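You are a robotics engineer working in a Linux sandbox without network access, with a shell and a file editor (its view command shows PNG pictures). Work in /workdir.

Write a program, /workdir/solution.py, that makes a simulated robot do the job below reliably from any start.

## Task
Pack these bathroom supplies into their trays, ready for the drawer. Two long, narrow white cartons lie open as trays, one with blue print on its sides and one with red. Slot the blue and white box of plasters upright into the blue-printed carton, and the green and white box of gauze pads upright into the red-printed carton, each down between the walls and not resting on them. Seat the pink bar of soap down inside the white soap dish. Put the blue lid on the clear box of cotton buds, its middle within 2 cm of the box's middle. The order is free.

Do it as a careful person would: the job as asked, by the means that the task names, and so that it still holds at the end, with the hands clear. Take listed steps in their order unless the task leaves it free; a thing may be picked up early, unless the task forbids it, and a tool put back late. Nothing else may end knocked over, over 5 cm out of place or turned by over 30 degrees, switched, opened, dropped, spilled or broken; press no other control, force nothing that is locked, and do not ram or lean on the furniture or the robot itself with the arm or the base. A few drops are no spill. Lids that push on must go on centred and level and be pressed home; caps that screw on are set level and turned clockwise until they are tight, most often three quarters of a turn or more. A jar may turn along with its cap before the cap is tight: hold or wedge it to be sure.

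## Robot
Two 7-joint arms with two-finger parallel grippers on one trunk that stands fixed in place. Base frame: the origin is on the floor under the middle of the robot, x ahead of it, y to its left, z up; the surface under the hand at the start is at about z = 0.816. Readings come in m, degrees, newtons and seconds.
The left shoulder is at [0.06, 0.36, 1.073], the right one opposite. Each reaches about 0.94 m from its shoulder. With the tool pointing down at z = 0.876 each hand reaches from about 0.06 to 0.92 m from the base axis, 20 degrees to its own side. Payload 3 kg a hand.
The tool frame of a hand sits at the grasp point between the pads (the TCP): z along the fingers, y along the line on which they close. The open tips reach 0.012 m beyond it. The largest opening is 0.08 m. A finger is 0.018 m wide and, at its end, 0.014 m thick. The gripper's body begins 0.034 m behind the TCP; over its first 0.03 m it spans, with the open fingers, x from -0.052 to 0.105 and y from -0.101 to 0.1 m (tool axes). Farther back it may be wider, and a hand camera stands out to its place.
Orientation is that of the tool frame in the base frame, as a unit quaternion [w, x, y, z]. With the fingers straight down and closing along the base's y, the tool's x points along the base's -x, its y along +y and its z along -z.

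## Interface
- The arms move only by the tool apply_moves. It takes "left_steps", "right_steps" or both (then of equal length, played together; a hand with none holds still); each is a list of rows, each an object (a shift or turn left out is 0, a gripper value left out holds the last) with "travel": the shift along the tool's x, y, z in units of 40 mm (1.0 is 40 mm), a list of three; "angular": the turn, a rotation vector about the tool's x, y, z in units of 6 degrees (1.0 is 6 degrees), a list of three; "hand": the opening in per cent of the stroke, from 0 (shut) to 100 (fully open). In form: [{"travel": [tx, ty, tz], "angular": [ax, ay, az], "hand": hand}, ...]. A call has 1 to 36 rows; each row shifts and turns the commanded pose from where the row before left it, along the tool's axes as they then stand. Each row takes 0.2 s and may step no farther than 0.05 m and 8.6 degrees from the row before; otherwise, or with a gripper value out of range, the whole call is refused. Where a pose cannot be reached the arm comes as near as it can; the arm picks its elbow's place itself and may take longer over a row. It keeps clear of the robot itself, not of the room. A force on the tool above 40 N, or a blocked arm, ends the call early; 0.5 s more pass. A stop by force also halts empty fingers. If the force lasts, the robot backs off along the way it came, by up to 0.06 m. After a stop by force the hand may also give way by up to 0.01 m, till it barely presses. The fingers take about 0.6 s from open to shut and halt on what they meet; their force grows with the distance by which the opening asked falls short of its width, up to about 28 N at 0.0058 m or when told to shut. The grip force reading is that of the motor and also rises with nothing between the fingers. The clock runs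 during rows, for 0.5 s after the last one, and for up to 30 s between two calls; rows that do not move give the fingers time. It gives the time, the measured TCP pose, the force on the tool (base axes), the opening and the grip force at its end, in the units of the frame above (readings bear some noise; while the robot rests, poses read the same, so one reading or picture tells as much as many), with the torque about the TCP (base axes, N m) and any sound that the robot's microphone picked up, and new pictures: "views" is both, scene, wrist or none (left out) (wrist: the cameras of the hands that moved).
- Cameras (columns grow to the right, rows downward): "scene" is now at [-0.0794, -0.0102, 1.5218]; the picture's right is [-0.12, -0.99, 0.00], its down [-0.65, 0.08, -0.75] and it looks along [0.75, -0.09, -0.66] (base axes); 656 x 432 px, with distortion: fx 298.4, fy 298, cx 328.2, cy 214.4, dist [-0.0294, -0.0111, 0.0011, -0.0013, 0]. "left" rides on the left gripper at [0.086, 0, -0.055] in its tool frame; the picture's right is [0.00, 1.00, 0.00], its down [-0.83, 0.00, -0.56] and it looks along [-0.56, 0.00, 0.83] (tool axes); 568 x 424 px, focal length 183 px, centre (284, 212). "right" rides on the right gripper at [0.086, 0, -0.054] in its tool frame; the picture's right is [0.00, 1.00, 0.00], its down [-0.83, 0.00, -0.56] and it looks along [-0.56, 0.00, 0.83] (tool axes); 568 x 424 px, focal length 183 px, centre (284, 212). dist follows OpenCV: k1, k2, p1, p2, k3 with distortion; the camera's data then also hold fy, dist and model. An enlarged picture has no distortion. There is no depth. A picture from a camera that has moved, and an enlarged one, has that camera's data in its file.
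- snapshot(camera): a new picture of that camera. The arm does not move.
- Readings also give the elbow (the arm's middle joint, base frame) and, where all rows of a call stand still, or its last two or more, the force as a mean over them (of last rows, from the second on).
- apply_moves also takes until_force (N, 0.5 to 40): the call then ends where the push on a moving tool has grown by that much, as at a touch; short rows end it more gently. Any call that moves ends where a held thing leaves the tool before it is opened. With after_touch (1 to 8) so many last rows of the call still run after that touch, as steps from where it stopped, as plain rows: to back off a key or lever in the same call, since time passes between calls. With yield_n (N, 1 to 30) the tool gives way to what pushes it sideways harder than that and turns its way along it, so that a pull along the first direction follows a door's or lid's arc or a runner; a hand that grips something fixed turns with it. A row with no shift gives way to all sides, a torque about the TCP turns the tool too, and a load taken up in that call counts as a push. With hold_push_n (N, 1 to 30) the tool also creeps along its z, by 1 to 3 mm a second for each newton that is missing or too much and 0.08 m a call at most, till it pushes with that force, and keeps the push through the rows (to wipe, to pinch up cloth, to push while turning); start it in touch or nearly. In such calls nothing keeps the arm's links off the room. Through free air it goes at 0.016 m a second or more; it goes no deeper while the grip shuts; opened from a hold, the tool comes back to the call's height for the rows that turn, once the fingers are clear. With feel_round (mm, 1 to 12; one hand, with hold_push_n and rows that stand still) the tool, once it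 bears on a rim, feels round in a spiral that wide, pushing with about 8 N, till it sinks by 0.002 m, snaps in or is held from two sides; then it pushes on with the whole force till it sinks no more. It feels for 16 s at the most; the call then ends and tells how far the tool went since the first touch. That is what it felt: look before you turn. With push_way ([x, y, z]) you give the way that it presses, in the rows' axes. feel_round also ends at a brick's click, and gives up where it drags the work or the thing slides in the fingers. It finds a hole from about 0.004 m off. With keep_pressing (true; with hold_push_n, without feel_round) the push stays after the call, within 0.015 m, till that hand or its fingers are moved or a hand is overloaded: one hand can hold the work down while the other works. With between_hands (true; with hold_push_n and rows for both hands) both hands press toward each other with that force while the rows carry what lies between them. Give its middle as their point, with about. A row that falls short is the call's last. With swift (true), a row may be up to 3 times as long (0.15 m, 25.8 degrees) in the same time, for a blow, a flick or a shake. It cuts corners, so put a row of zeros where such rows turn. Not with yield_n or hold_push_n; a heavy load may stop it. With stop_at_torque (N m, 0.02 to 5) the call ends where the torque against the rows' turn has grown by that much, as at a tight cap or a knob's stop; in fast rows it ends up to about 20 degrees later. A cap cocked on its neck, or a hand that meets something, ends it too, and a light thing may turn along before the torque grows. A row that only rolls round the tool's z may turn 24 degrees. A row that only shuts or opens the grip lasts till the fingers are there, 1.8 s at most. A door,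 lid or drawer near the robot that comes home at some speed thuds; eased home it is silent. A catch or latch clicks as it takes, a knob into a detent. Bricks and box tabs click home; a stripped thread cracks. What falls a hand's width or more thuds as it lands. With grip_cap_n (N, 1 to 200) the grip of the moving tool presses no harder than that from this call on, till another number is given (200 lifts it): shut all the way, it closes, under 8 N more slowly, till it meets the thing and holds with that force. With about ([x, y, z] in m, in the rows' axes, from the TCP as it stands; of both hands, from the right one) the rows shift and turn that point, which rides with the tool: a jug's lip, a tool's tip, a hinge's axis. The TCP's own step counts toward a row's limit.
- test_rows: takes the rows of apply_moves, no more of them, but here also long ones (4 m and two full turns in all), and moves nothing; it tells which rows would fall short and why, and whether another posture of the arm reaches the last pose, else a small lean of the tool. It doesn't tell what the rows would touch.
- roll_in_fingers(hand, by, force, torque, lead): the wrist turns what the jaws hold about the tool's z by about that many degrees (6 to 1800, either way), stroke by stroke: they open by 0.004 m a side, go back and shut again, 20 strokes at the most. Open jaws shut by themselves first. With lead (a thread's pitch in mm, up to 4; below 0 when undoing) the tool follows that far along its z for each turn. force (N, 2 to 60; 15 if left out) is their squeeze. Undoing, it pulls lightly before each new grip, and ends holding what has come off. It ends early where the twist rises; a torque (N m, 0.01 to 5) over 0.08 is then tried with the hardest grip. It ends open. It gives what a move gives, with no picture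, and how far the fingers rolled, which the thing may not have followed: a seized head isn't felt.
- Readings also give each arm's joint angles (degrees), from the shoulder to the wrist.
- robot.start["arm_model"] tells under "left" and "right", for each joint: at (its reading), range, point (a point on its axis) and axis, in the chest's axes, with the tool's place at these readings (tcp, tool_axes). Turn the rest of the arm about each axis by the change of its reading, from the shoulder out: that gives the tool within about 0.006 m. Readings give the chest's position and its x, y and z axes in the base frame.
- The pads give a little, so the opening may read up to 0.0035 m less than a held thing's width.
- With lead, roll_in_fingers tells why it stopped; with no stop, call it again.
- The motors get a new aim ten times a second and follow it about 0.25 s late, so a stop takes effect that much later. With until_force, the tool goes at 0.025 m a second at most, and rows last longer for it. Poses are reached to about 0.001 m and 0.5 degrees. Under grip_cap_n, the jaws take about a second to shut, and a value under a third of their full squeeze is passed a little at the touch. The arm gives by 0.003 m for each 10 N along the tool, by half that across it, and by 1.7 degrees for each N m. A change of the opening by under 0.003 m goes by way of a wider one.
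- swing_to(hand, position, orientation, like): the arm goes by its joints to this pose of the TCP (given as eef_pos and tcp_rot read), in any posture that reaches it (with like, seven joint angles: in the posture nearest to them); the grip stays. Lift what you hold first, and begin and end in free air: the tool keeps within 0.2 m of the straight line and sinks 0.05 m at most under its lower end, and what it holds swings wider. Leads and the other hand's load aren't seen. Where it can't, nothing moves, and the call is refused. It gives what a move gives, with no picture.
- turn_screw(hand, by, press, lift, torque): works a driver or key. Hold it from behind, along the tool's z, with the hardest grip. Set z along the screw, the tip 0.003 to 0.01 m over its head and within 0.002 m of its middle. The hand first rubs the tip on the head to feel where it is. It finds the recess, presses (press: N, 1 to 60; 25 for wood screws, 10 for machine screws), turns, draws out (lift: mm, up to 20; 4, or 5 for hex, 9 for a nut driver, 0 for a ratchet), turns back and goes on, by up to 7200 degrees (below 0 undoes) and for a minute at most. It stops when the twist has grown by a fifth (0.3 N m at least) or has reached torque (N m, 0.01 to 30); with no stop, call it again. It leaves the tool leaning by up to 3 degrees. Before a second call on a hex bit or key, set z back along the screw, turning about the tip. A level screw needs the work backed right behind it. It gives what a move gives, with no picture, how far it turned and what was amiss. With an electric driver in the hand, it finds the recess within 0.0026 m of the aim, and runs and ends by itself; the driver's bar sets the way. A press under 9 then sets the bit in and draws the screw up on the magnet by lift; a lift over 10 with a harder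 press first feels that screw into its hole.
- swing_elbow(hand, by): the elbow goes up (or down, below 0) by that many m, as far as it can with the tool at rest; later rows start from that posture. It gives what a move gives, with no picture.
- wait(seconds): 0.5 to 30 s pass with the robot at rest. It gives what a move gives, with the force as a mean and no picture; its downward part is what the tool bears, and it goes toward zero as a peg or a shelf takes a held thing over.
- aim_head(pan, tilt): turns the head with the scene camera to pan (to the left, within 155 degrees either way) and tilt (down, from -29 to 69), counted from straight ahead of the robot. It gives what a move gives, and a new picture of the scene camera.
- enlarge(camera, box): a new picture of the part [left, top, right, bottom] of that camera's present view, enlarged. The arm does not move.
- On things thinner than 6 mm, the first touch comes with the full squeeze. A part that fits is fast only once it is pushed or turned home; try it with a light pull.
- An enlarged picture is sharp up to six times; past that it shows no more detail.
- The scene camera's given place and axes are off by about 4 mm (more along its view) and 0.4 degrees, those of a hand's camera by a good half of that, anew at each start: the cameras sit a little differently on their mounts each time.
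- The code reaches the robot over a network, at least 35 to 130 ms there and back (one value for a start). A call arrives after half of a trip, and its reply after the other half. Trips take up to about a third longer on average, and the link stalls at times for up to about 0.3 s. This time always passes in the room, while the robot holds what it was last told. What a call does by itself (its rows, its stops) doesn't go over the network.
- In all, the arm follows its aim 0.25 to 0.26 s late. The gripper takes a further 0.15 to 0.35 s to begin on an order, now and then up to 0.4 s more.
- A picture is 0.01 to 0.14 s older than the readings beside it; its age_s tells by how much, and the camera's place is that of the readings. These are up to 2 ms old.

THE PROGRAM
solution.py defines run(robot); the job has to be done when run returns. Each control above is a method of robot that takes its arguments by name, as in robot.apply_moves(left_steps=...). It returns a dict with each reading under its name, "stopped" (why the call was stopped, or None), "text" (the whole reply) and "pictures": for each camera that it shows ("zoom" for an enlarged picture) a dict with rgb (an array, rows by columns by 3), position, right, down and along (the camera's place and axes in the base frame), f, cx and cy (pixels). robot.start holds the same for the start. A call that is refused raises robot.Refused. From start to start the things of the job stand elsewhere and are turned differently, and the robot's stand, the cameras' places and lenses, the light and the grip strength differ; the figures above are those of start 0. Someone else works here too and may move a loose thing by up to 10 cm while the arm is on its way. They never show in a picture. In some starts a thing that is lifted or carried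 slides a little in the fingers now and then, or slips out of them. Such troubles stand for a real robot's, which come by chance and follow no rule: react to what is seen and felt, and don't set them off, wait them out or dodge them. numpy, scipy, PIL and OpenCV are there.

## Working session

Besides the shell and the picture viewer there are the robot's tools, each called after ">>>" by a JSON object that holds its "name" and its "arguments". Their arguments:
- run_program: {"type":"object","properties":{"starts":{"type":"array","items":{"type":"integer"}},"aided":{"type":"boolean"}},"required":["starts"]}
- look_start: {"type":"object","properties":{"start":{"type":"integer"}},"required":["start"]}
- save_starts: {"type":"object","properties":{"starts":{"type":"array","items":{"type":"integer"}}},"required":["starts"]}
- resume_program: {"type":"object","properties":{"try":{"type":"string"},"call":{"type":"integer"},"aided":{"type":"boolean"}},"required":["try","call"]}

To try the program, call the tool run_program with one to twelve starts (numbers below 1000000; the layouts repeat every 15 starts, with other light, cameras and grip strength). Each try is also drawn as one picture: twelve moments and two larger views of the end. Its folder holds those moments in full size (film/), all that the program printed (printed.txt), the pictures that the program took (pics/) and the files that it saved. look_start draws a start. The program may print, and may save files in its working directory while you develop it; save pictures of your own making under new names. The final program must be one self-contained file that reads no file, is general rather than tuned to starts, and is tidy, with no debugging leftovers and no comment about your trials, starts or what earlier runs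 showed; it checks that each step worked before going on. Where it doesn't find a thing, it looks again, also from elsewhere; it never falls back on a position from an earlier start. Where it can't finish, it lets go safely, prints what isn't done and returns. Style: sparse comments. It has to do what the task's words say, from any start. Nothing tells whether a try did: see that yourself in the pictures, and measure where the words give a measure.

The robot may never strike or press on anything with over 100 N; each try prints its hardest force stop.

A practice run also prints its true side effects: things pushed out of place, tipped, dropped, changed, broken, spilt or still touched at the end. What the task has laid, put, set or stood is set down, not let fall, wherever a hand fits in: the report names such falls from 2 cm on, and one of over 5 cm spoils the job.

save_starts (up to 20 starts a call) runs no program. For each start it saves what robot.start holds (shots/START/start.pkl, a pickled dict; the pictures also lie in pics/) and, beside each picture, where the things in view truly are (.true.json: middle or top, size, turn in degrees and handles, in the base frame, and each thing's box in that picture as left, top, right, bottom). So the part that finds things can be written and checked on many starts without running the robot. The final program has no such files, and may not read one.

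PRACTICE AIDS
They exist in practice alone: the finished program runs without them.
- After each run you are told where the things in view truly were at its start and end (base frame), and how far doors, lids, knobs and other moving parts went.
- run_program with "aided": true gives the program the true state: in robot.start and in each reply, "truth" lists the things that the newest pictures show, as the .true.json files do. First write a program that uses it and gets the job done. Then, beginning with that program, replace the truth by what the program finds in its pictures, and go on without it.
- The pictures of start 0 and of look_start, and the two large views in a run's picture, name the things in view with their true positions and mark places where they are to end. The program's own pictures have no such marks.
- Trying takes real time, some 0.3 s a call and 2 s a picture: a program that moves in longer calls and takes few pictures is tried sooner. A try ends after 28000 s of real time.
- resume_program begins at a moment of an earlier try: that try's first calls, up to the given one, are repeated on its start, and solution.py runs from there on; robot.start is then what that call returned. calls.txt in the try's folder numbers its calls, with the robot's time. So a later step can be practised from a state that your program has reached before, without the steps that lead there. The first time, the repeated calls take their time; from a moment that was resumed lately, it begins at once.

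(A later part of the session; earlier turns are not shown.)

```bash
cd /workdir && cat src/c_plan.py src/e_view.py
```

```text
# ---------------------------------------------------------------- planning

# Per thing: opening on the way in, height of the grasp over its middle, heights over the grasp for the
# two looks, height over the seat, squeeze, bounds of the hand's pitch, roll, shift and skew at the grasp,
# and bounds of the thing's tilt and slide in its seat.
Style = namedtuple("Style", "opening height hover low drop squeeze pitch roll shift skew tilt slide")
BOX_STYLE = Style(0.056, 0.0315, 0.065, 0.045, 0.053, 15, 20 * DEG, 0, 0, 0, 0, 0.03)
STYLE = {"plasters": BOX_STYLE, "gauze": BOX_STYLE,
         "lid": Style(0.08, 0.0078, 0.06, 0.028, 0.035, 22, 20 * DEG, 0, 0, 0, 0, 0),
         "soap": Style(0.078, 0.006, 0.06, 0.038, 0.055, 22, 45 * DEG, 10 * DEG, 0.012, 22 * DEG, 24 * DEG, 0)}
HIGH = 0.3


class Planner:
    """Chooses grasp, posture and path for taking one thing to its seat with one arm."""

    def __init__(self, arm, name, rooms, table, rng):
        self.arm, self.hand, self.name, self.table, self.rng = arm, arm.hand, name, table, rng
        self.clutter, self.at_thing, self.at_home, self.bulk = rooms
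        self.style = s = STYLE[name]
        self.pick_bounds = np.array([1, s.pitch, s.roll, s.shift, s.skew, 1.1, 0.1, 0.1])
        self.carry_bounds = np.array([2.49, s.slide, s.tilt, s.tilt / 2, 1, 0.12, 0.12, 1, 0.5, 0.3, 0.3])
        self.leave_bounds = np.array([0.12, 0.12, 1, 0.5, 0.3, 0.3, 0.1, 0.1])

    def rehearsal(self, q, count):
        return Rehearsal(self.arm, np.tile(q, (count, 1)), self.table, self.bulk)

    def grasp(self, thing, genes):
        """The tool's pose at the grasp, and the thing's pose in the closed hand."""
        flip, pitch, roll, shift, skew = genes.T[:5]
        square = thing.R @ about(2, np.pi * (flip > 0)) @ DOWNWARD @ about(1, pitch)
        R = about(2, skew) @ square @ about(0, roll)
        p = thing.p + np.multiply.outer(shift, thing.R[:, 0]) + self.style.height * thing.R[:, 2]
        tips = place(Pose(p, R), corners((-0.009, -0.05, 0.012), (0.009, 0.05, 0.012)))
        p[..., 2] += np.maximum(self.table + 0.0018 - tips[..., 2].min(-1), 0)
        return Pose(p, R), compose(inverse(Pose(p, square)), thing)

    def seat(self, goal, held, genes, near_yaw):
        """The way point at which the held thing is at its goal."""
        turns, slide, roll, pitch = genes.T[:4]
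        hand_yaw = pose_way(Pose(held.p, np.swapaxes(held.R, -1, -2)), 0).T[3]
        yaw = near_yaw + wrap(heading(goal.R) + hand_yaw - near_yaw, np.pi) + np.pi * np.round(turns)
        p = goal.p + np.multiply.outer(slide, goal.R[:, 0])
        p[..., 2] += 0.008 * (self.name == "soap") + 0.035 * np.hypot(roll, pitch)
        R = about(2, yaw - hand_yaw) @ about(0, roll) @ about(1, pitch)
        return pose_way(compose(Pose(p, R), inverse(held)), yaw)

    def overhead(self, way, shift):
        """A free pose high over a way point, drawn in toward the shoulder."""
        high = way.copy()
        reach = way[:, :2] - self.arm.shoulder[:2]
        far = np.linalg.norm(reach, axis=1, keepdims=True)
        high[:, :2] = self.arm.shoulder[:2] + reach * np.clip(far, 0.36, 0.56) / far + shift
        high[:, 2] = self.table + HIGH
        high[:, 4:] *= 0.5
        return high

    def pick(self, q, thing, genes):
        tool, held = self.grasp(thing, genes)
        grasp = pose_way(tool, 0)
        hover = raised(grasp, self.style.hover)
        entry = self.overhead(hover, genes[:, 6:8])
        over = raised(hover + 0.35 * (entry - hover) * [1, 1, 0, 0, 1, 1], 0.6 * (entry - hover)[:, 2])
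        run, fingers = self.rehearsal(q, len(genes)), finger_balls(self.style.opening)
        start = run.q
        run.q, run.miss = self.arm.solve(tool, genes[:, 5])
        q_grasp = run.q
        run.note(self.arm.frames(run.q), self.at_thing, fingers)
        run.follow(grasp, hover, self.at_thing, fingers)
        run.follow(hover, over, self.at_thing, fingers)
        run.follow(over, entry, self.clutter, fingers)
        q_entry = run.q
        run.swing(start, self.clutter)
        run.q = q_grasp
        pitch, roll, shift, skew, swivel = genes.T[1:6]
        run.toll += ((pitch / self.style.pitch) ** 2 * (1 if self.name == "soap" else 4) + (roll / (6 * DEG)) ** 2
                     + (shift / 0.015) ** 2 + (skew / (12 * DEG)) ** 2 + 0.5 * swivel ** 2)
        return run, held, q_entry, [entry, over, hover, grasp]

    def carry(self, run, start, held, goal, genes):
        seat = self.seat(goal, held, genes, start[..., 3])
        hover = raised(seat, self.style.drop)
        lift = start + 0 * seat
        lift[:, 2] = np.maximum(lift[:, 2], hover[:, 2]) + 0.2 * np.maximum(genes[:, 4], 0)
        via = (lift + hover) / 2
        via[:, :2] += genes[:, 5:7]
        via[:, 2] = lift[:, 2] + 0.1 * np.maximum(genes[:, 7], 0)
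        via[:, 3] += genes[:, 8] * (hover - lift)[:, 3]
        via[:, 4:] += genes[:, 9:11]
        over = raised(hover, np.maximum(lift[:, 2] - hover[:, 2] - 0.02, 0))
        fingers = finger_balls(SIZE[self.name][1])
        load = thing_balls(self.name, held)
        load = np.concatenate([load, np.broadcast_to(fingers, load.shape[:-2] + fingers.shape)], -2)
        run.follow(start + 0 * seat, lift, self.at_thing)
        for a, b in ((lift, via), (via, over), (over, hover)):
            run.follow(a, b, self.at_thing, load)
        run.follow(hover, seat, self.at_home, fingers)
        slide, roll, pitch = genes.T[1:4]
        run.toll += ((slide / 0.04) ** 2 + (roll ** 2 + 2 * pitch ** 2) / (12 * DEG) ** 2
                     + 8 * (via[:, 2] - hover[:, 2]))
        return [lift, via, over, hover, seat]

    def plan_job(self, q, thing, goal, effort):
        split = len(self.pick_bounds)

        def play(genes):
            run, held, q_entry, path = self.pick(q, thing, genes[:, :split])
            self.carry(run, path[-1], held, goal, genes[:, split:])
            return run, q_entry, path

        bounds = np.r_[self.pick_bounds, self.carry_bounds]
        genes, cost = evolve(lambda g: play(g)[0].cost(), -bounds, bounds, self.rng, 150 * effort, 3 + 2 * effort)
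        run, q_entry, path = play(genes[None])
        self.pick_genes, self.carry_genes = genes[:split], genes[split:]
        self.q_entry, self.approach = q_entry[0], [w[0] for w in path]
        self.cost, self.gap = cost if run.sound() else np.inf, run.gap[0]
        return self

    def plan_carry(self, q, start, held, goal):
        def play(genes):
            run = self.rehearsal(q, len(genes))
            return run, self.carry(run, start, held, goal, genes)

        self.carry_genes, _ = evolve(lambda g: play(g)[0].cost(), -self.carry_bounds, self.carry_bounds,
                                     self.rng, 250, 5, self.carry_genes)
        run, path = play(self.carry_genes[None])
        return [w[0] for w in path] if run.sound() else None

    def plan_hook(self, q, start, held, seat):
        """The lid fits snugly: hook one corner over the box, draw the box into it, then level the lid."""
        signs = corners((-1, -1, 1), (1, 1, 1))[::2]
        corner, tilt = signs * [0.044, 0.031, -0.006], signs[:, [1, 0, 2]] * [-7 * DEG, 6 * DEG, 0]
        run, path = self.rehearsal(q, len(signs)), [np.tile(start, (len(signs), 1))]
        for out, up, share in ((0.005, 0.016, 1), (0.005, 0.0035, 1), (-0.003, 0.0035, 1), (-0.002, 0.0035, 0)):
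            R = turn(tilt * share)
            lid = compose(compose(way_pose(seat), held), Pose(corner + signs * [out, out, up] - rotate(R, corner), R))
            path.append(pose_way(compose(lid, inverse(held)), seat[3]))
            run.follow(path[-2], path[-1], self.at_home, finger_balls(SIZE["lid"][1]))
        return [ways[run.cost().argmin()] for ways in path[1:]]

    def plan_leave(self, q, start, width):
        def play(genes):
            run, here = self.rehearsal(q, len(genes)), np.tile(start, (len(genes), 1))
            high = self.overhead(here, genes[:, 6:])
            via = (here + high) / 2
            via[:, :2] += genes[:, :2]
            via[:, 2] += genes[:, 2] * (high - here)[:, 2] / 2
            via[:, 3:] += genes[:, 3:6]
            run.follow(here, via, self.clutter, finger_balls(width))
            run.follow(via, high, self.clutter, finger_balls(width))
            return run, [via, high]

        genes, _ = evolve(lambda g: play(g)[0].cost(), -self.leave_bounds, self.leave_bounds, self.rng, 200, 4)
        return [w[0] for w in play(genes[None])[1]]


# ---------------------------------------------------------------- cameras

def blur(image, sigma):
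    return cv2.GaussianBlur(image, (0, 0), sigma)


def grid(lo, hi, z, cell):
    x, y = np.meshgrid(np.arange(lo[0], hi[0], cell), np.arange(lo[1], hi[1], cell), indexing="ij")
    return np.stack([x, y, np.full_like(x, z)], -1)


def hand_hulls(width):
    """Convex pieces of the gripper that its own camera sees, in tool axes."""
    tip = corners((-0.011, width / 2 - 0.002, -0.009), (0.011, width / 2 + 0.016, 0.014))
    root = corners((-0.013, width / 2 + 0.004, -0.04), (0.013, width / 2 + 0.03, -0.024))
    fingers = [piece * [1, side, 1] for side in (-1, 1) for piece in (tip, np.r_[tip[::2], root])]
    return [corners((-0.03, -0.2, -0.06), (0.02, 0.2, -0.033))] + fingers


class View:
    """A picture with its camera, corrected for how that sits on its mount."""

    def __init__(self, picture, fix=np.zeros(6)):
        axes = np.stack([picture["right"], picture["down"], picture["along"]], 1)
        self.pose = compose(Pose(np.array(picture["position"]), axes), Pose(fix[:3], turn(fix[3:])))
        self.f, self.centre = picture["f"], np.array([picture["cx"], picture["cy"]]) - 0.5
        self.rgb = picture["rgb"]
        self.seen = np.ones(self.rgb.shape[:2], np.uint8)

    def project(self, points):
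        local = (points - self.pose.p) @ self.pose.R
        return local[..., :2] / np.maximum(local[..., 2:], 1e-3) * self.f + self.centre

    def rays(self, pixels):
        flat = (pixels - self.centre) / self.f
        return np.concatenate([flat, np.ones_like(flat[..., :1])], -1) @ self.pose.R.T

    def hit(self, pixels, z):
        rays = self.rays(pixels)
        return self.pose.p + rays * (z - self.pose.p[2]) / rays[..., 2:]

    def sample(self, image, points):
        return cv2.remap(image, self.project(points).astype(np.float32), None, cv2.INTER_LINEAR,
                         borderValue=(np.nan,) * 4)

    def without(self, hulls):
        """The same view, blind to what these convex bodies cover."""
        view = copy.copy(self)
        view.seen = self.seen.copy()
        for points in hulls:
            cv2.fillConvexPoly(view.seen, cv2.convexHull(np.clip(self.project(points), -2e4, 2e4).astype(np.int32)), 0)
        return view

    def hide(self, hulls):
        self.seen = self.without(hulls).seen
        return self


def match_grain(a, b, reach, half=24):
    """Where patches of one plan view of the counter lie in another, in cells."""
    found, wide = [], half + reach
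    for r, c in itertools.product(range(wide, len(a) - wide, 30), repeat=2):
        patch, area = a[r - half:r + half + 1, c - half:c + half + 1], b[r - wide:r + wide + 1, c - wide:c + wide + 1]
        if np.isnan(patch).any() or np.isnan(area).any() or (np.abs(patch) > 0.029).mean() > 0.03:
            continue
        score = cv2.matchTemplate(area, patch, cv2.TM_CCOEFF_NORMED)
        i, j = np.unravel_index(score.argmax(), score.shape)
        if score[i, j] > 0.5 and 0 < min(i, j) and max(i, j) < 2 * reach:
            lo, hi = score[[i - 1, i], [j, j - 1]], score[[i + 1, i], [j, j + 1]]
            peak = [i, j] + (lo - hi) / (2 * (lo + hi - 2 * score[i, j]))
            found.append([(r, c), peak + (r - reach, c - reach)])
    return np.array(found).reshape(-1, 2, 2)


def calibrate(pictures, spot):
    """A hand camera's offset on its mount and the counter's height, from the counter's grain."""
    state, cell = np.r_[np.zeros(6), spot[2]], 0.0005
    for reach in (26, 5):
        views = [View(picture, state[:6]) for picture in pictures]
        ground = grid(spot - 0.13, spot + 0.13, state[6], cell)
        plans = [view.sample(np.log(view.rgb.mean(2, np.float32) + 4), ground) for view in views]
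        plans = [np.clip(blur(plan, 1.2) - blur(plan, 4), -0.03, 0.03) for plan in plans]
        pairs = []
        for i, j in itertools.combinations(range(len(views)), 2):
            points = ground[0, 0] + match_grain(plans[i], plans[j], reach) @ np.eye(2, 3) * cell
            pairs.append((i, j, views[i].project(points[:, 0]), views[j].project(points[:, 1])))

        def gaps(x):
            fixed = [View(picture, x[:6]) for picture in pictures]
            return np.concatenate([fixed[i].hit(a, x[6]) - fixed[j].hit(b, x[6]) for i, j, a, b in pairs])[:, :2]

        for scale in (0.002, 0.0003):
            state = least_squares(lambda x: np.r_[gaps(x).ravel(), 0.02 * x[:6]], state,
                                  loss="cauchy", f_scale=scale, x_scale=0.001).x
    return state[:6], state[6], np.sum(np.linalg.norm(gaps(state), axis=1) < 0.0006)


def stereo(middle, others):
    """Points on the edges in a picture, by a depth sweep against two pairs of its neighbours."""
    def texture(view):
        image = np.sqrt(view.rgb.astype(np.float32))
        image = blur(image / np.median(image[:250]), 0.7)
        grey = image.mean(2)
        return np.dstack([cv2.Sobel(grey, -1, 1, 0) / 4, cv2.Sobel(grey, -1, 0, 1) / 4,
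                          (image[..., 0] - image[..., 1]) / 2, (grey - blur(grey, 6)) / 2])

    own, theirs = texture(middle), [texture(view) for view in others]
    for image in theirs:
        image[middle.seen == 0] = 9
    K = np.array([[middle.f, 0, middle.centre[0]], [0, middle.f, middle.centre[1]], [0, 0, 1]])
    nearness = np.arange(1.1, 9.5, 0.07)
    costs = np.empty((len(nearness), *middle.seen.shape), np.float32)
    for k, near in enumerate(nearness):
        each = []
        for view, image in zip(others, theirs):
            H = K @ view.pose.R.T @ (middle.pose.R + np.outer(middle.pose.p - view.pose.p, UP * near)) @ np.linalg.inv(K)
            warped = cv2.warpPerspective(image, H, own.shape[1::-1], flags=cv2.INTER_LINEAR | cv2.WARP_INVERSE_MAP,
                                         borderValue=(9,) * 4)
            each.append(cv2.blur(np.minimum(cv2.transform(cv2.absdiff(warped, own), np.ones((1, 4))), 0.15), (5, 5)))
        costs[k] = np.minimum(*each[:2]) + np.minimum(*each[2:]) + 0.25 * sum(each)
    k, best = costs.argmin(0), costs.min(0)
    rival = np.where(np.abs(np.arange(len(nearness))[:, None, None] - k) > 5, costs, 9).min(0)
    y, x = np.nonzero((cv2.erode(middle.seen, np.ones((7, 7))) > 0) & (np.hypot(own[..., 0], own[..., 1]) > 0.012)
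                      & (best < 0.7 * rival) & (rival - best > 0.012) & (k > 0) & (k < len(nearness) - 1))
    a, b, c = (costs[k[y, x] + d, y, x] for d in (-1, 0, 1))
    depth = 1 / (nearness[k[y, x]] + 0.07 * (a - c) / (2 * (a + c - 2 * b) + 1e-9))
    return middle.pose.p + middle.rays(np.c_[x, y]) * depth[:, None]
```

```bash
cd /workdir && cat src/f_find.py src/d_body.py
```

```text
# ---------------------------------------------------------------- finding things

# A mark is a run of edge points with outward normals. Just inside it (by `inner` at most) the picture's
# log colour should exceed that just outside (by `outer` at most) along the direction `colour`.
Mark = namedtuple("Mark", "points normals inner outer colour")
Fit = namedtuple("Fit", "pose score share")
LIGHT = np.ones(3) / 3
PINK, BLUE = np.array([1, -1, 0.0]), np.array([-1, 0, 1.0])


def spaced(polygon, count, axis):
    """Even points round a convex polygon, with outward normals square to the axis."""
    sides = np.roll(polygon, -1, 0) - polygon
    lengths = np.linalg.norm(sides, axis=1)
    at = (np.arange(count) + 0.5) / count * lengths.sum()
    k = np.searchsorted(np.cumsum(lengths), at)
    points = polygon[k] + sides[k] * (1 - (np.cumsum(lengths)[k] - at) / lengths[k])[:, None]
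    normals = np.cross(sides[k], axis(points))
    normals *= np.sign(np.sum(normals * (points - polygon.mean(0)), 1, keepdims=True))
    return points, normals / np.linalg.norm(normals, axis=1, keepdims=True)


def rim(length, width, radius, z, count):
    angle = (np.arange(24) + 0.5) * np.pi / 12
    out = np.c_[np.cos(angle), np.sin(angle)]
    ring = np.sign(out) * [length / 2 - radius, width / 2 - radius] + radius * out
    return spaced(np.c_[ring, np.full(len(ring), z)], count, lambda points: UP)


def edge(a, b, normal, count):
    return np.linspace(a, b, count), np.tile(normal, (count, 1))


def stripes(at, half_length, half_width, z, count):
    """Both edges of bars that run along x."""
    edges = [edge((-half_length, y + side * half_width, z), (half_length, y + side * half_width, z), (0, side, 0), count)
             for y in at for side in (-1, 1)]
    return [np.concatenate(part) for part in zip(*edges)]


def soap_shape():
    around, over = np.meshgrid(np.linspace(0, 2 * np.pi, 64, endpoint=False), np.linspace(-1.5, 1.5, 21))
    unit = np.stack([np.cos(around) * np.cos(over), np.sin(around) * np.cos(over), np.sin(over)], -1).reshape(-1, 3)
    return unit / np.linalg.norm(unit, 3.5, axis=1, keepdims=True) * SIZE["soap"] / 2


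CARTON_MARKS = [Mark(*rim(0.174, 0.0315, 0.004, 0.019, 80), 0.004, 0.004, -3 * LIGHT)]
MARKS = {
    "lid": [], "soap": [], "blue carton": CARTON_MARKS, "red carton": CARTON_MARKS,
    "bud box": [Mark(*stripes((np.arange(8) - 3.5) * 0.0064, 0.03, 0.0013, -0.0065, 4), 0.0013, 0.002, 8 * LIGHT)],
    "dish": [Mark(*rim(0.124, 0.089, 0.025, 0.0115, 64), 0.0012, 0.003, 8 * LIGHT),
             Mark(rim(0.119, 0.084, 0.0225, 0.0115, 48)[0], -rim(0.119, 0.084, 0.0225, 0.0115, 48)[1], 0.0012, 0.003, 12 * LIGHT)]}
# Convex shapes whose outline stands out by its colour.
SHAPES = {"lid": (corners(-SIZE["lid"] / 2, SIZE["lid"] / 2), 7 * BLUE), "soap": (soap_shape(), 4 * PINK),
          "bud box": (corners((-0.0432, -0.0305, -0.013), (0.0432, 0.0305, 0.013)), -25 * LIGHT)}

# A box is known by patches of its print. A patch lies square to one axis, at a level along it; its area
# and its dark bars are ranges along the other two axes, in mm. `ink` is the mix of log colours it shows in.
Patch = namedtuple("Patch", "axis level area ink weight bars")
BLUE_INK, GREEN_INK = np.array([-0.5, -1.5, 1.8]), np.array([-1, 2.4, -1.6])
SIDE_PRINT = [Patch(0, 35, (-10, 10, -20, 52), -LIGHT, 0.6, [(-9.5, 8, 29.5, 50.5, 0.25)]),
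              Patch(0, -35, (-10, 10, -20, 52), -LIGHT, 0.6, [(-8, 9.5, 20.5, 50, 0.22), (-2, 9.5, 12.5, 20, 0.18)])]
PRINT = {
    "plasters": [Patch(2, 52.5, (-31, 31, -7.5, 11), BLUE_INK, 2, [(-21, 20.5, -4, 2.3, 0.7), (-16, 15.5, 4.7, 9.2, 0.55)]),
                 Patch(2, 52.5, (-26, 26, -11.5, -6), BLUE_INK, 1, [(-32, 32, -14, -9.4, 1.4)]), *SIDE_PRINT],
    "gauze": [Patch(2, 52.5, (-31, 31, -7.5, 11), GREEN_INK, 2,
                    [(-27, 1.5, -3.7, 2.2, 0.3), (4.7, 26.5, -3.7, 2.2, 0.3), (-17, 16.7, 4.8, 9.2, 0.33)]),
              Patch(2, 52.5, (-26, 26, -11.5, -6), GREEN_INK, 1, [(-32, 32, -14, -9.4, 1.4)]), *SIDE_PRINT]}


def outline(name, pose, margin=0.0):
    half = SIZE[name] / 2 + [margin, margin, 0]
    return place(pose, corners(-half, half))


def probes(name, pose, view, gap):
    """Pairs of points inside and outside the thing's edges, in its own axes, and their colours."""
    marks = MARKS[name]
    if name in SHAPES:
        shape, colour = SHAPES[name]
        eye = compose(inverse(pose), view.pose).p
        hull = cv2.convexHull(view.project(place(pose, shape)).astype(np.float32), returnPoints=False)[:, 0]
        marks = marks + [Mark(*spaced(shape[hull], 64, lambda points: points - eye), gap, gap, colour)]
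    return [np.concatenate(part) for part in zip(*[
        (m.points - m.normals * min(gap, m.inner), m.points + m.normals * min(gap, m.outer),
         np.tile(m.colour, (len(m.points), 1))) for m in marks])]


def log_colour(view, point, sigma):
    """The picture in log colour, blurred by a length at the given point; nan where it is hidden."""
    pixels = sigma * view.f / max((point - view.pose.p) @ view.pose.R[:, 2], 0.03)
    image = np.log(blur(view.rgb.astype(np.float32), max(pixels, 0.6)) + 6)
    image[view.seen == 0] = np.nan
    return image


def saturate(x):
    return x / np.sqrt(1 + x * x)


def nudged(pose, steps):
    """Shifts and turns in the thing's own axes."""
    return compose(pose, Pose(steps[..., :3], turn(steps[..., 3:])))


def edge_rater(name, pose, view, gap):
    """Gives the share of a thing's edges in sight, and a function that rates poses by their contrast."""
    inside, outside, colours = probes(name, pose, view, gap)
    image = log_colour(view, pose.p, min(gap / 2, 0.0008))
    seen = np.isfinite(view.sample(image, place(pose, np.array([inside, outside])))).all((0, 2))

    def rate(poses):
        contrast = view.sample(image, place(poses, inside)) - view.sample(image, place(poses, outside))
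        response = saturate(np.einsum("kpc,pc->kp", contrast[:, seen], colours[seen]))
        return np.nan_to_num(response, nan=0.4).sum(1) / max(seen.sum(), 8)

    return [(seen.mean(), 1, rate)]


def printed(patch, cell, soft):
    """A grid of points on a patch, and how dark the print makes each."""
    area, bars = np.array(patch.area) / 1000, np.array(patch.bars)
    spots = grid(area[::2], area[1::2] + 1e-5, 0, cell)[..., :2]
    rise, fall = (np.tanh((spots[..., None, :] - bars[:, ends] / 1000) / soft) for ends in ([0, 2], [1, 3]))
    return np.insert(spots, patch.axis, patch.level / 1000, -1), np.prod((rise - fall) / 2, -1) @ bars[:, 4]


def agreement(view, layer, points, ink, poses):
    """Correlation of the picture with the ink, but for shading that changes with height."""
    dark = view.sample(layer, place(poses, points))
    valid = np.isfinite(dark)
    dark = np.where(valid, dark, (np.nansum(dark, 1) / np.maximum(valid.sum(1), 1))[:, None])
    shading = np.vander(30 * points[:, 2], 4)
    a, b = (x - x @ np.linalg.pinv(shading, 1e-6).T @ shading.T for x in (dark, ink))
    return a @ b / np.sqrt((np.sum(a * a, 1) + 0.1 * b @ b) * (b @ b) + 1e-6)


def print_rater(name, pose, view, gap, before):
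    """The same for each patch of a box's print that faces the camera, or for its looks in an earlier view."""
    sights = [(view, pose)] + ([before] if before else [])
    eye, soft, raters = compose(inverse(sights[-1][1]), sights[-1][0].pose).p, 0.0005 + gap / 3, []
    for patch in PRINT[name]:
        points, ink = printed(patch, np.sqrt(np.prod(np.diff(patch.area)[::2]) / 400) / 1000, 1.3 * soft)
        points, ink, middle = points.reshape(-1, 3), ink.ravel(), points.mean((0, 1))
        facing = np.sign(patch.level) * (eye - middle)[patch.axis] / np.linalg.norm(eye - middle)
        if facing < 0.25:
            continue
        layers = [log_colour(v, p.p + p.R @ middle, soft * np.sqrt(facing)) @ np.float32(patch.ink) for v, p in sights]
        darks = [v.sample(layer, place(p, points)[None])[0] for (v, p), layer in zip(sights, layers)]
        seen = np.isfinite(darks[-1])
        if seen.mean() > 0.2:
            rate = partial(agreement, view, layers[0], points[seen], (darks[-1] if before else ink)[seen])
            raters.append((seen.mean(), facing * patch.weight, rate))
    return raters


def rater(name, pose, views, gap, before=None):
    parts = [part for view in views for part in (
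        print_rater(name, pose, view, gap, before) if name in BOXES else edge_rater(name, pose, view, gap))]
    seen, whole = (1e-9 + sum(share ** k * weight for share, weight, _ in parts) for k in (1, 0))
    return seen / whole * bool(parts), lambda poses: sum(
        (share * weight / seen * rate(poses) for share, weight, rate in parts), np.zeros(len(poses.p)))


def refine(name, pose, views, freedom, rng, before=None):
    """Fits a thing to pictures, within the given shifts and turns of a first guess."""
    freedom = np.array(freedom, float)
    for gap, scale in ((0.003, 1), (0.0015, 0.3), (0.0007, 0.12)):
        _, rate = rater(name, pose, views, gap, before)
        steps, _ = evolve(lambda s: -rate(nudged(pose, s)), -freedom * scale, freedom * scale, rng,
                          300 if scale == 1 else 100, 6)
        pose = nudged(pose, steps)
    share, rate = rater(name, pose, views, 0.0018, before)
    return Fit(pose, rate(nudged(pose, np.zeros((1, 6))))[0], share)


def sweep_print(name, view, middle, reach, count, cell=0.0015):
    """The likeliest poses of a standing box within reach of a point."""
    patches = [patch for patch in PRINT[name] if patch.axis == 2]
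    prints = [printed(patch, cell, 0.0014) for patch in patches]
    pad, inner = 24, round(reach / cell)
    span = (inner + pad + 0.01) * cell
    ground = grid(middle - span, middle + span, middle[2] + patches[0].level / 1000, cell)
    plan = view.sample(log_colour(view, middle, 0.001) @ np.float32(patches[0].ink), ground)
    plan = cv2.patchNaNs(plan - np.float32(np.median(np.r_[plan[np.isfinite(plan)], 0])), 0)
    grain, peaks = np.random.default_rng(0).normal(0, 0.06, plan.shape).astype(np.float32), []
    for yaw in np.arange(0, 360, 6.0):
        turned = cv2.warpAffine(plan, cv2.getRotationMatrix2D((inner + pad,) * 2, -yaw, 1), plan.shape) + grain
        score, R = 0, about(2, yaw * DEG)
        for points, ink in prints:
            i, j = pad + np.round(points[0, 0, :2] / cell).astype(int)
            match = cv2.matchTemplate(turned[i:, j:], ink.astype(np.float32), cv2.TM_CCOEFF_NORMED)
            score = score + match[:2 * inner + 1, :2 * inner + 1]
        at = np.array(np.unravel_index(score.argmax(), score.shape))
        peaks.append((score.max(), Pose(middle + R[:, :2] @ (at - inner) * cell, R)))
    found = []
    for _, pose in sorted(peaks, key=lambda peak: -peak[0]):
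        if all(np.linalg.norm(pose.p - other.p) > 0.015 for other in found):
            found.append(pose)
    return found[:count]


def sweep(name, view, middle, reach, count, cell=0.002):
    """The likeliest level poses of a thing within reach of a point, at that point's height."""
    pad = int(np.hypot(*SIZE[name][:2]) / 2 / cell) + 12
    level = middle[2] + probes(name, Pose(middle, np.eye(3)), view, 0.003)[0][:, 2].mean()
    ground = grid(middle - reach - pad * cell, middle + reach + pad * cell, level, cell)
    plan = view.sample(log_colour(view, middle, 0.0008), ground)
    rows, columns = np.array(ground.shape[:2]) - 2 * pad
    yaws = np.arange(0, 180, 5) * DEG
    scores, layers = np.zeros((len(yaws), rows, columns), np.float32), {}
    for score, yaw in zip(scores, yaws):
        pose = Pose(middle, about(2, yaw))
        inside, outside, colours = probes(name, pose, view, 0.003)
        cells = [np.clip(np.round((view.hit(view.project(place(pose, points)), level) - middle)[:, :2] / cell), -pad, pad)
                 .astype(int) + pad for points in (inside, outside)]
        for (i, j), (k, m), colour in zip(*cells, colours):
            if tuple(colour) not in layers:
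                layers[tuple(colour)] = plan @ colour.astype(np.float32)
            layer = layers[tuple(colour)]
            contrast = saturate(layer[i:i + rows, j:j + columns] - layer[k:k + rows, m:m + columns])
            score += cv2.patchNaNs(contrast, 0.1)
    best, found = scores.max(0), []
    for _ in range(count):
        i, j = np.unravel_index(best.argmax(), best.shape)
        found.append(Pose(np.r_[ground[i + pad, j + pad, :2], middle[2]], about(2, yaws[scores[:, i, j].argmax()])))
        cv2.circle(best, (int(j), int(i)), int(0.015 / cell), -1e3, -1)
    return found


def level_freedom(shift, yaw):
    return shift, shift, 0, 0, 0, yaw * DEG


def search(name, view, middle, reach, rng, count=3):
    guesses = (sweep_print if name in BOXES else sweep)(name, view, middle, reach, count)
    fits = [refine(name, pose, [view], level_freedom(0.004, 5), rng) for pose in guesses]
    return sorted(fits, key=lambda fit: -fit.score * min(fit.share / 0.6, 1))


def carton_name(pose, view):
    """Which carton this is, by the colour of the print on its visible walls; None if it shows none."""
    image, hues = log_colour(view, pose.p, 0.0004), [np.zeros(1)]
    eye, half = compose(inverse(pose), view.pose).p, np.array([0.089, 0.02, 0.013])
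    for along, out in ((0, 1), (1, 0)):
        if abs(eye[out]) - half[out] > 0.25 * eye[2]:
            wall = np.zeros((int(half[along] * 3400), 48, 3))
            wall[..., along] = np.linspace(-0.85, 0.85, len(wall))[:, None] * half[along]
            wall[..., out], wall[..., 2] = np.sign(eye[out]) * half[out], np.linspace(-half[2], half[2], 48)
            hue = view.sample(image, place(pose, wall)) @ BLUE
            hue = hue[np.isfinite(hue)]
            if len(hue):
                hues.append(hue - np.median(hue))
    red, blue = np.abs(np.percentile(np.concatenate(hues), [0.5, 99.5]))
    return "blue carton" if blue > 0.1 + 2 * red else "red carton" if red > 0.18 + 2 * blue else None
# ---------------------------------------------------------------- controls

class Body:
    """The robot's controls, with the latest readings."""

    def __init__(self, robot):
        self.robot, self.state = robot, dict(robot.start)
        self.arms = {hand: Arm(hand, robot.start) for hand in HANDS}
        self.lenses = {camera: View(picture) for camera, picture in robot.start["pictures"].items()}
        self.mounts = {hand: compose(inverse(self.pose(hand)), self.lenses[hand].pose) for hand in HANDS}
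        self.fixes = {camera: np.zeros(6) for camera in self.lenses}

    def call(self, control, **arguments):
        try:
            reply = getattr(self.robot, control)(**arguments)
        except self.robot.Refused as refusal:
            raise Setback(f"{control} was refused: {refusal}") from refusal
        self.state.update(reply)
        return reply

    def pose(self, hand):
        w, x, y, z = self.state[hand + "_tcp_rot"]
        return Pose(np.array(self.state[hand + "_eef_pos"]), Rotation.from_quat([x, y, z, w]).as_matrix())

    def way(self, hand, near_yaw=np.pi):
        return pose_way(self.pose(hand), near_yaw)

    def joints(self, hand):
        return np.radians(self.state[hand + "_joint angles"])

    def width(self, hand):
        return self.state[hand + "_grip_width"]

    def track(self, hand, ways, pace):
        points = [self.way(hand, ways[0][3])]
        for way in ways:
            gap = way - points[-1]
            count = int(np.ceil(max(np.linalg.norm(gap[:3]) / pace, np.linalg.norm(gap[3:]) / (7 * DEG), 1)))
            points += list(points[-1] + np.outer(np.arange(1, count + 1) / count, gap))
        return points[1:]

    def rows(self, hand, points):
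        poses = way_pose(np.array([self.way(hand, points[0][3]), *points]))
        steps = compose(inverse(Pose(poses.p[:-1], poses.R[:-1])), Pose(poses.p[1:], poses.R[1:]))
        return [{"travel": (p / 0.04).tolist(), "angular": (w / (6 * DEG)).tolist()}
                for p, w in zip(steps.p, turn_vector(steps.R))]

    def play(self, paths, pace=0.035, **options):
        """Moves hands through their way points; tells why the move stopped, if it did."""
        tracks = {hand: self.track(hand, ways, pace) for hand, ways in paths.items()}
        count = max(map(len, tracks.values())) + 2
        for first in range(0, count, 36):
            steps = {hand + "_steps": self.rows(hand, (points + points[-1:] * count)[first:min(first + 36, count)])
                     for hand, points in tracks.items()}
            stopped = self.call("apply_moves", **steps, **options)["stopped"]
            if stopped:
                return stopped
        return None

    def confirm(self, hand, way, stopped):
        miss = compose(inverse(way_pose(way)), self.pose(hand))
        if stopped or np.linalg.norm(miss.p) > 0.008 or np.linalg.norm(turn_vector(miss.R)) > 3 * DEG:
            raise Setback(f"the {hand} hand did not arrive ({stopped or 'out of reach'})")

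    def go(self, hand, *ways, **options):
        self.confirm(hand, ways[-1], self.play({hand: ways}, **options))

    def go_both(self, paths):
        stopped = self.play(paths)
        for hand, ways in paths.items():
            self.confirm(hand, ways[-1], stopped)

    def press(self, hand, ways, force, pace):
        """Moves gently through way points; true if it met something."""
        stopped = self.play({hand: ways}, pace, until_force=force)
        if stopped and "left the tool" in stopped:
            raise Setback("it slipped from the fingers")
        return bool(stopped)

    def feel(self, hand, way, force, pace=0.004):
        return self.press(hand, [way], force, pace)

    def swing(self, hand, way, q):
        pose = way_pose(way)
        reply = self.call("swing_to", hand=hand, position=pose.p.tolist(), like=np.degrees(q).tolist(),
                          orientation=np.roll(Rotation.from_matrix(pose.R).as_quat(), 1).tolist())
        self.confirm(hand, way, reply["stopped"])

    def grip(self, hand, width, force=20):
        rows = [{"hand": float(np.clip(100 * width / STROKE, 0, 100))}, {}, {}, {}]
        self.call("apply_moves", **{hand + "_steps": rows}, grip_cap_n=force)

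    def aim_head(self, pan, tilt):
        self.lenses["scene"] = View(self.call("aim_head", pan=pan, tilt=tilt)["pictures"]["scene"])

    def picture(self, camera, points=None):
        """A new picture; enlarged round the given points, if any."""
        if points is None:
            return self.call("snapshot", camera=camera)["pictures"][camera]
        lens = self.lenses[camera]
        if camera in HANDS:
            lens.pose = compose(self.pose(camera), self.mounts[camera])
        frame = np.array(lens.rgb.shape[1::-1])
        pixels = np.clip(lens.project(points), 0, frame)
        size = frame * max(np.max(np.ptp(pixels, axis=0) / frame), 1 / 6)
        corner = np.clip((pixels.min(0) + pixels.max(0) - size) / 2, 0, frame - size)
        box = [int(round(v)) for v in (*corner, *corner + size)]
        return self.call("enlarge", camera=camera, box=box)["pictures"]["zoom"]

    def view(self, camera, points=None):
        return View(self.picture(camera, points), self.fixes[camera])
```

```bash
cd /workdir && cat src/g_look.py
```

```text
# ---------------------------------------------------------------- looking

# The least score at which a thing counts as seen.
SURE = {"plasters": 0.66, "gauze": 0.66, "lid": 0.55, "soap": 0.48,
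        "blue carton": 0.52, "red carton": 0.52, "bud box": 0.68, "dish": 0.58}
TILES = ((0.42, 0.15), (0.42, -0.17), (0.42, -0.47), (0.77, 0.02), (0.77, -0.3))
# Hand poses for calibration: yaw, two leans, and where the spot on the counter lies in tool axes.
CALIBRATION = ((180, 0, 0, (0.086, 0, 0.28)), (180, 0, 0, (0.06, 0.09, 0.2)), (180, 0, -22, (0.03, 0, 0.2)),
               (260, 0, 0, (-0.01, 0, 0.18)), (270, 22, 0, (0.086, 0, 0.24)), (340, 0, 0, (0, 0, 0.2)))


def square(middle, half):
    return middle + corners((-half, -half, 0), (half, half, 0))


class Lookout:
    """Keeps track of the counter, the job's things and the clutter."""

    def __init__(self, body, rng):
        self.body, self.rng = body, rng
        self.table, self.wall, self.cloud, self.things = 0.816, None, None, {}

    def rest(self, name):
        return self.table + SIZE[name][2] / 2

    def parking(self, hand):
        way = np.array([0.36, -0.58, self.table + 0.38, np.pi, 0, 0])
        way = mirrored(way) if hand == "left" else way
        return way, self.body.arms[hand].solve(way_pose(way[None]), np.zeros(1))[0][0]

    def park(self, *hands):
        for hand in hands:
            way, q = self.parking(hand)
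            if np.abs(self.body.joints(hand) - q).max() > 25 * DEG or np.abs(self.body.way(hand) - way).max() > 0.03:
                self.body.swing(hand, way, q)

    def calibrate(self):
        body = self.body
        self.park(*HANDS)
        for x, y in ((0.44, 0.42), (0.42, 0.33), (0.48, 0.5)):
            spots = {hand: np.array([x, y * body.arms[hand].side, self.table]) for hand in HANDS}
            pictures = {hand: [] for hand in HANDS}
            for *angles, at in CALIBRATION:
                way = np.r_[0, 0, 0, np.radians(angles)]
                way[:3] = spots["right"] - way_pose(way).R @ at
                body.go_both({"right": [way], "left": [mirrored(way)]})
                for hand in HANDS:
                    pictures[hand].append(body.picture(hand, square(spots[hand], 0.06)))
            body.go_both({hand: [self.parking(hand)[0]] for hand in HANDS})
            fixes, tables, counts = zip(*[calibrate(pictures[hand], spots[hand]) for hand in HANDS])
            if min(counts) >= 80 and np.ptp(tables) < 0.003:
                body.fixes.update(zip(HANDS, fixes))
                self.table = np.average(tables, weights=counts)
                return
        print("The hand cameras could not be calibrated; going on without.")

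    def look(self, hand, points=None, fingers=True):
        """A hand's view, blind to the gripper itself."""
        hulls = hand_hulls(self.body.width(hand))[:None if fingers else 1]
        return self.body.view(hand, points).without(place(self.body.pose(hand), hull) for hull in hulls)

    def masked(self, view, name):
        """The view without the taller things that may cover this one."""
        covers = () if name in BOXES else BOXES + ("soap",) * (name == "dish")
        return view.without(outline(n, self.things[n], 0.003) for n in covers if n in self.things)

    def survey(self):
        self.park(*HANDS)
        self.body.aim_head(-12, 47)
        return [self.body.view("scene", square(np.r_[tile, self.table + 0.02], 0.18)) for tile in TILES]

    def overlook(self, point, aside=0.0):
        """Brings a hand high over a point, or as near as it gets with ease."""
        hand = "left" if point[1] > 0.04 and point[0] < 0.6 or point[1] > 0.15 else "right"
        arm = self.body.arms[hand]
        reach = point[:2] + [0.02, aside * arm.side] - arm.shoulder[:2]
        far = np.linalg.norm(reach)
        x, y = arm.shoulder[:2] + reach * np.clip(far, 0.34, 0.64) / far
        self.park(OTHER[hand])
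        self.body.go(hand, np.array([min(x, 0.66), y, self.table + HIGH, np.pi, 0, 0]))
        return hand

    def sightings(self, name, views):
        fits = []
        for view in views:
            view = self.masked(view, name)
            middle = view.hit(np.array(view.seen.shape[::-1]) / 2, self.rest(name))
            fits += [fit for fit in search(name, view, middle, 0.22, self.rng)
                     if fit.share > 0.4 and fit.score > SURE[name] - 0.15
                     and (name not in CARTONS or carton_name(fit.pose, view) == name)]
        return [fit.pose for fit in sorted(fits, key=lambda fit: -fit.score * min(fit.share / 0.6, 1))[:3]]

    def guesses(self, name, last, tiles):
        """Where it was, then what the head's camera shows, then what the hands' show from all over."""
        if last is not None:
            yield last
        yield from self.sightings(name, tiles or self.survey())
        spots = [np.r_[spot, self.table] for spot in itertools.product((0.4, 0.72), (0.3, 0, -0.3, -0.6))]
        for spot in sorted(spots, key=lambda spot: np.linalg.norm(spot - (spots[1] if last is None else last.p))):
            yield from self.sightings(name, [self.look(self.overlook(spot), square(spot, 0.17))])

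    def inspect(self, name, guess):
        """The thing's exact pose, if it is near the guess."""
        points = outline(name, guess, 0.04)
        views = [self.masked(self.look(self.overlook(guess.p), points), name)]
        fit = search(name, views[0], guess.p, 0.035, self.rng)[0]
        if name in HOME and fit.score > SURE[name] - 0.25:
            views.append(self.masked(self.look(self.overlook(guess.p, 0.11), points), name))
            fit = refine(name, fit.pose, views, (0.006, 0.006, 0.012, 10 * DEG, 10 * DEG, 3 * DEG), self.rng)
            for height in (self.rest(name), self.table + SEATED[name]):
                if abs(fit.pose.p[2] - height) < 0.004:
                    level = Pose(np.r_[fit.pose.p[:2], height], about(2, heading(fit.pose.R)))
                    level = refine(name, level, views, level_freedom(0.004, 2), self.rng)
                    fit = level if level.score > fit.score - 0.04 else fit
        return fit.pose if fit.score > SURE[name] and fit.share > 0.35 else None

    def find(self, name, tiles=None):
        for guess in self.guesses(name, self.things.pop(name, None), tiles):
            pose = self.inspect(name, guess)
            if pose is not None:
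                self.things[name] = pose
                return True
        return False

    def scan(self):
        """Maps the clutter and the wall behind it."""
        self.park("left")
        cloud = []
        for y in (0.0, -0.28):
            views = []
            for dx, dy in ((0, 0.05), (0.045, 0), (0, 0), (-0.045, 0), (0, -0.05)):
                self.body.go("right", np.array([0.64 + dx, y + dy, self.table + 0.314, np.pi, 0, 0]))
                views.append(self.look("right"))
            cloud.append(stereo(views[2], [views[k] for k in (0, 4, 1, 3)]))
        cloud = np.concatenate(cloud)
        cloud = cloud[cKDTree(cloud).query_ball_point(cloud, 0.007, return_length=True) >= 8]
        x, y, height = (cloud - self.table * UP).T
        self.wall = np.percentile(x[(height > 0.06) & (np.abs(y + 0.15) < 0.5)], 90)
        keep = (height > 0.008) & (height < HIGH - 0.03) & (x < self.wall - 0.02)
        for name, pose in self.things.items():
            keep &= (np.abs(place(inverse(pose), cloud)) > SIZE[name] / 2 + 0.013).any(1)
        self.cloud = cloud[keep]

    def clutter(self, *skip):
        return clutter_field(self.cloud, [outline(n, pose) for n, pose in self.things.items() if n not in skip],
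                             self.table)

    def rooms(self, name, hand):
        """Obstacles with everything, without the thing, without its home too, and the bulky ones."""
        other = self.body.arms[OTHER[hand]]
        balls = other.balls(other.frames(self.parking(other.hand)[1][None]))[0]
        columns = [arm.shoulder for arm in self.body.arms.values()]
        return (self.clutter(), self.clutter(name), self.clutter(name, HOME[name]),
                bulk_field(balls, other.radii, columns, self.wall, self.table))
```

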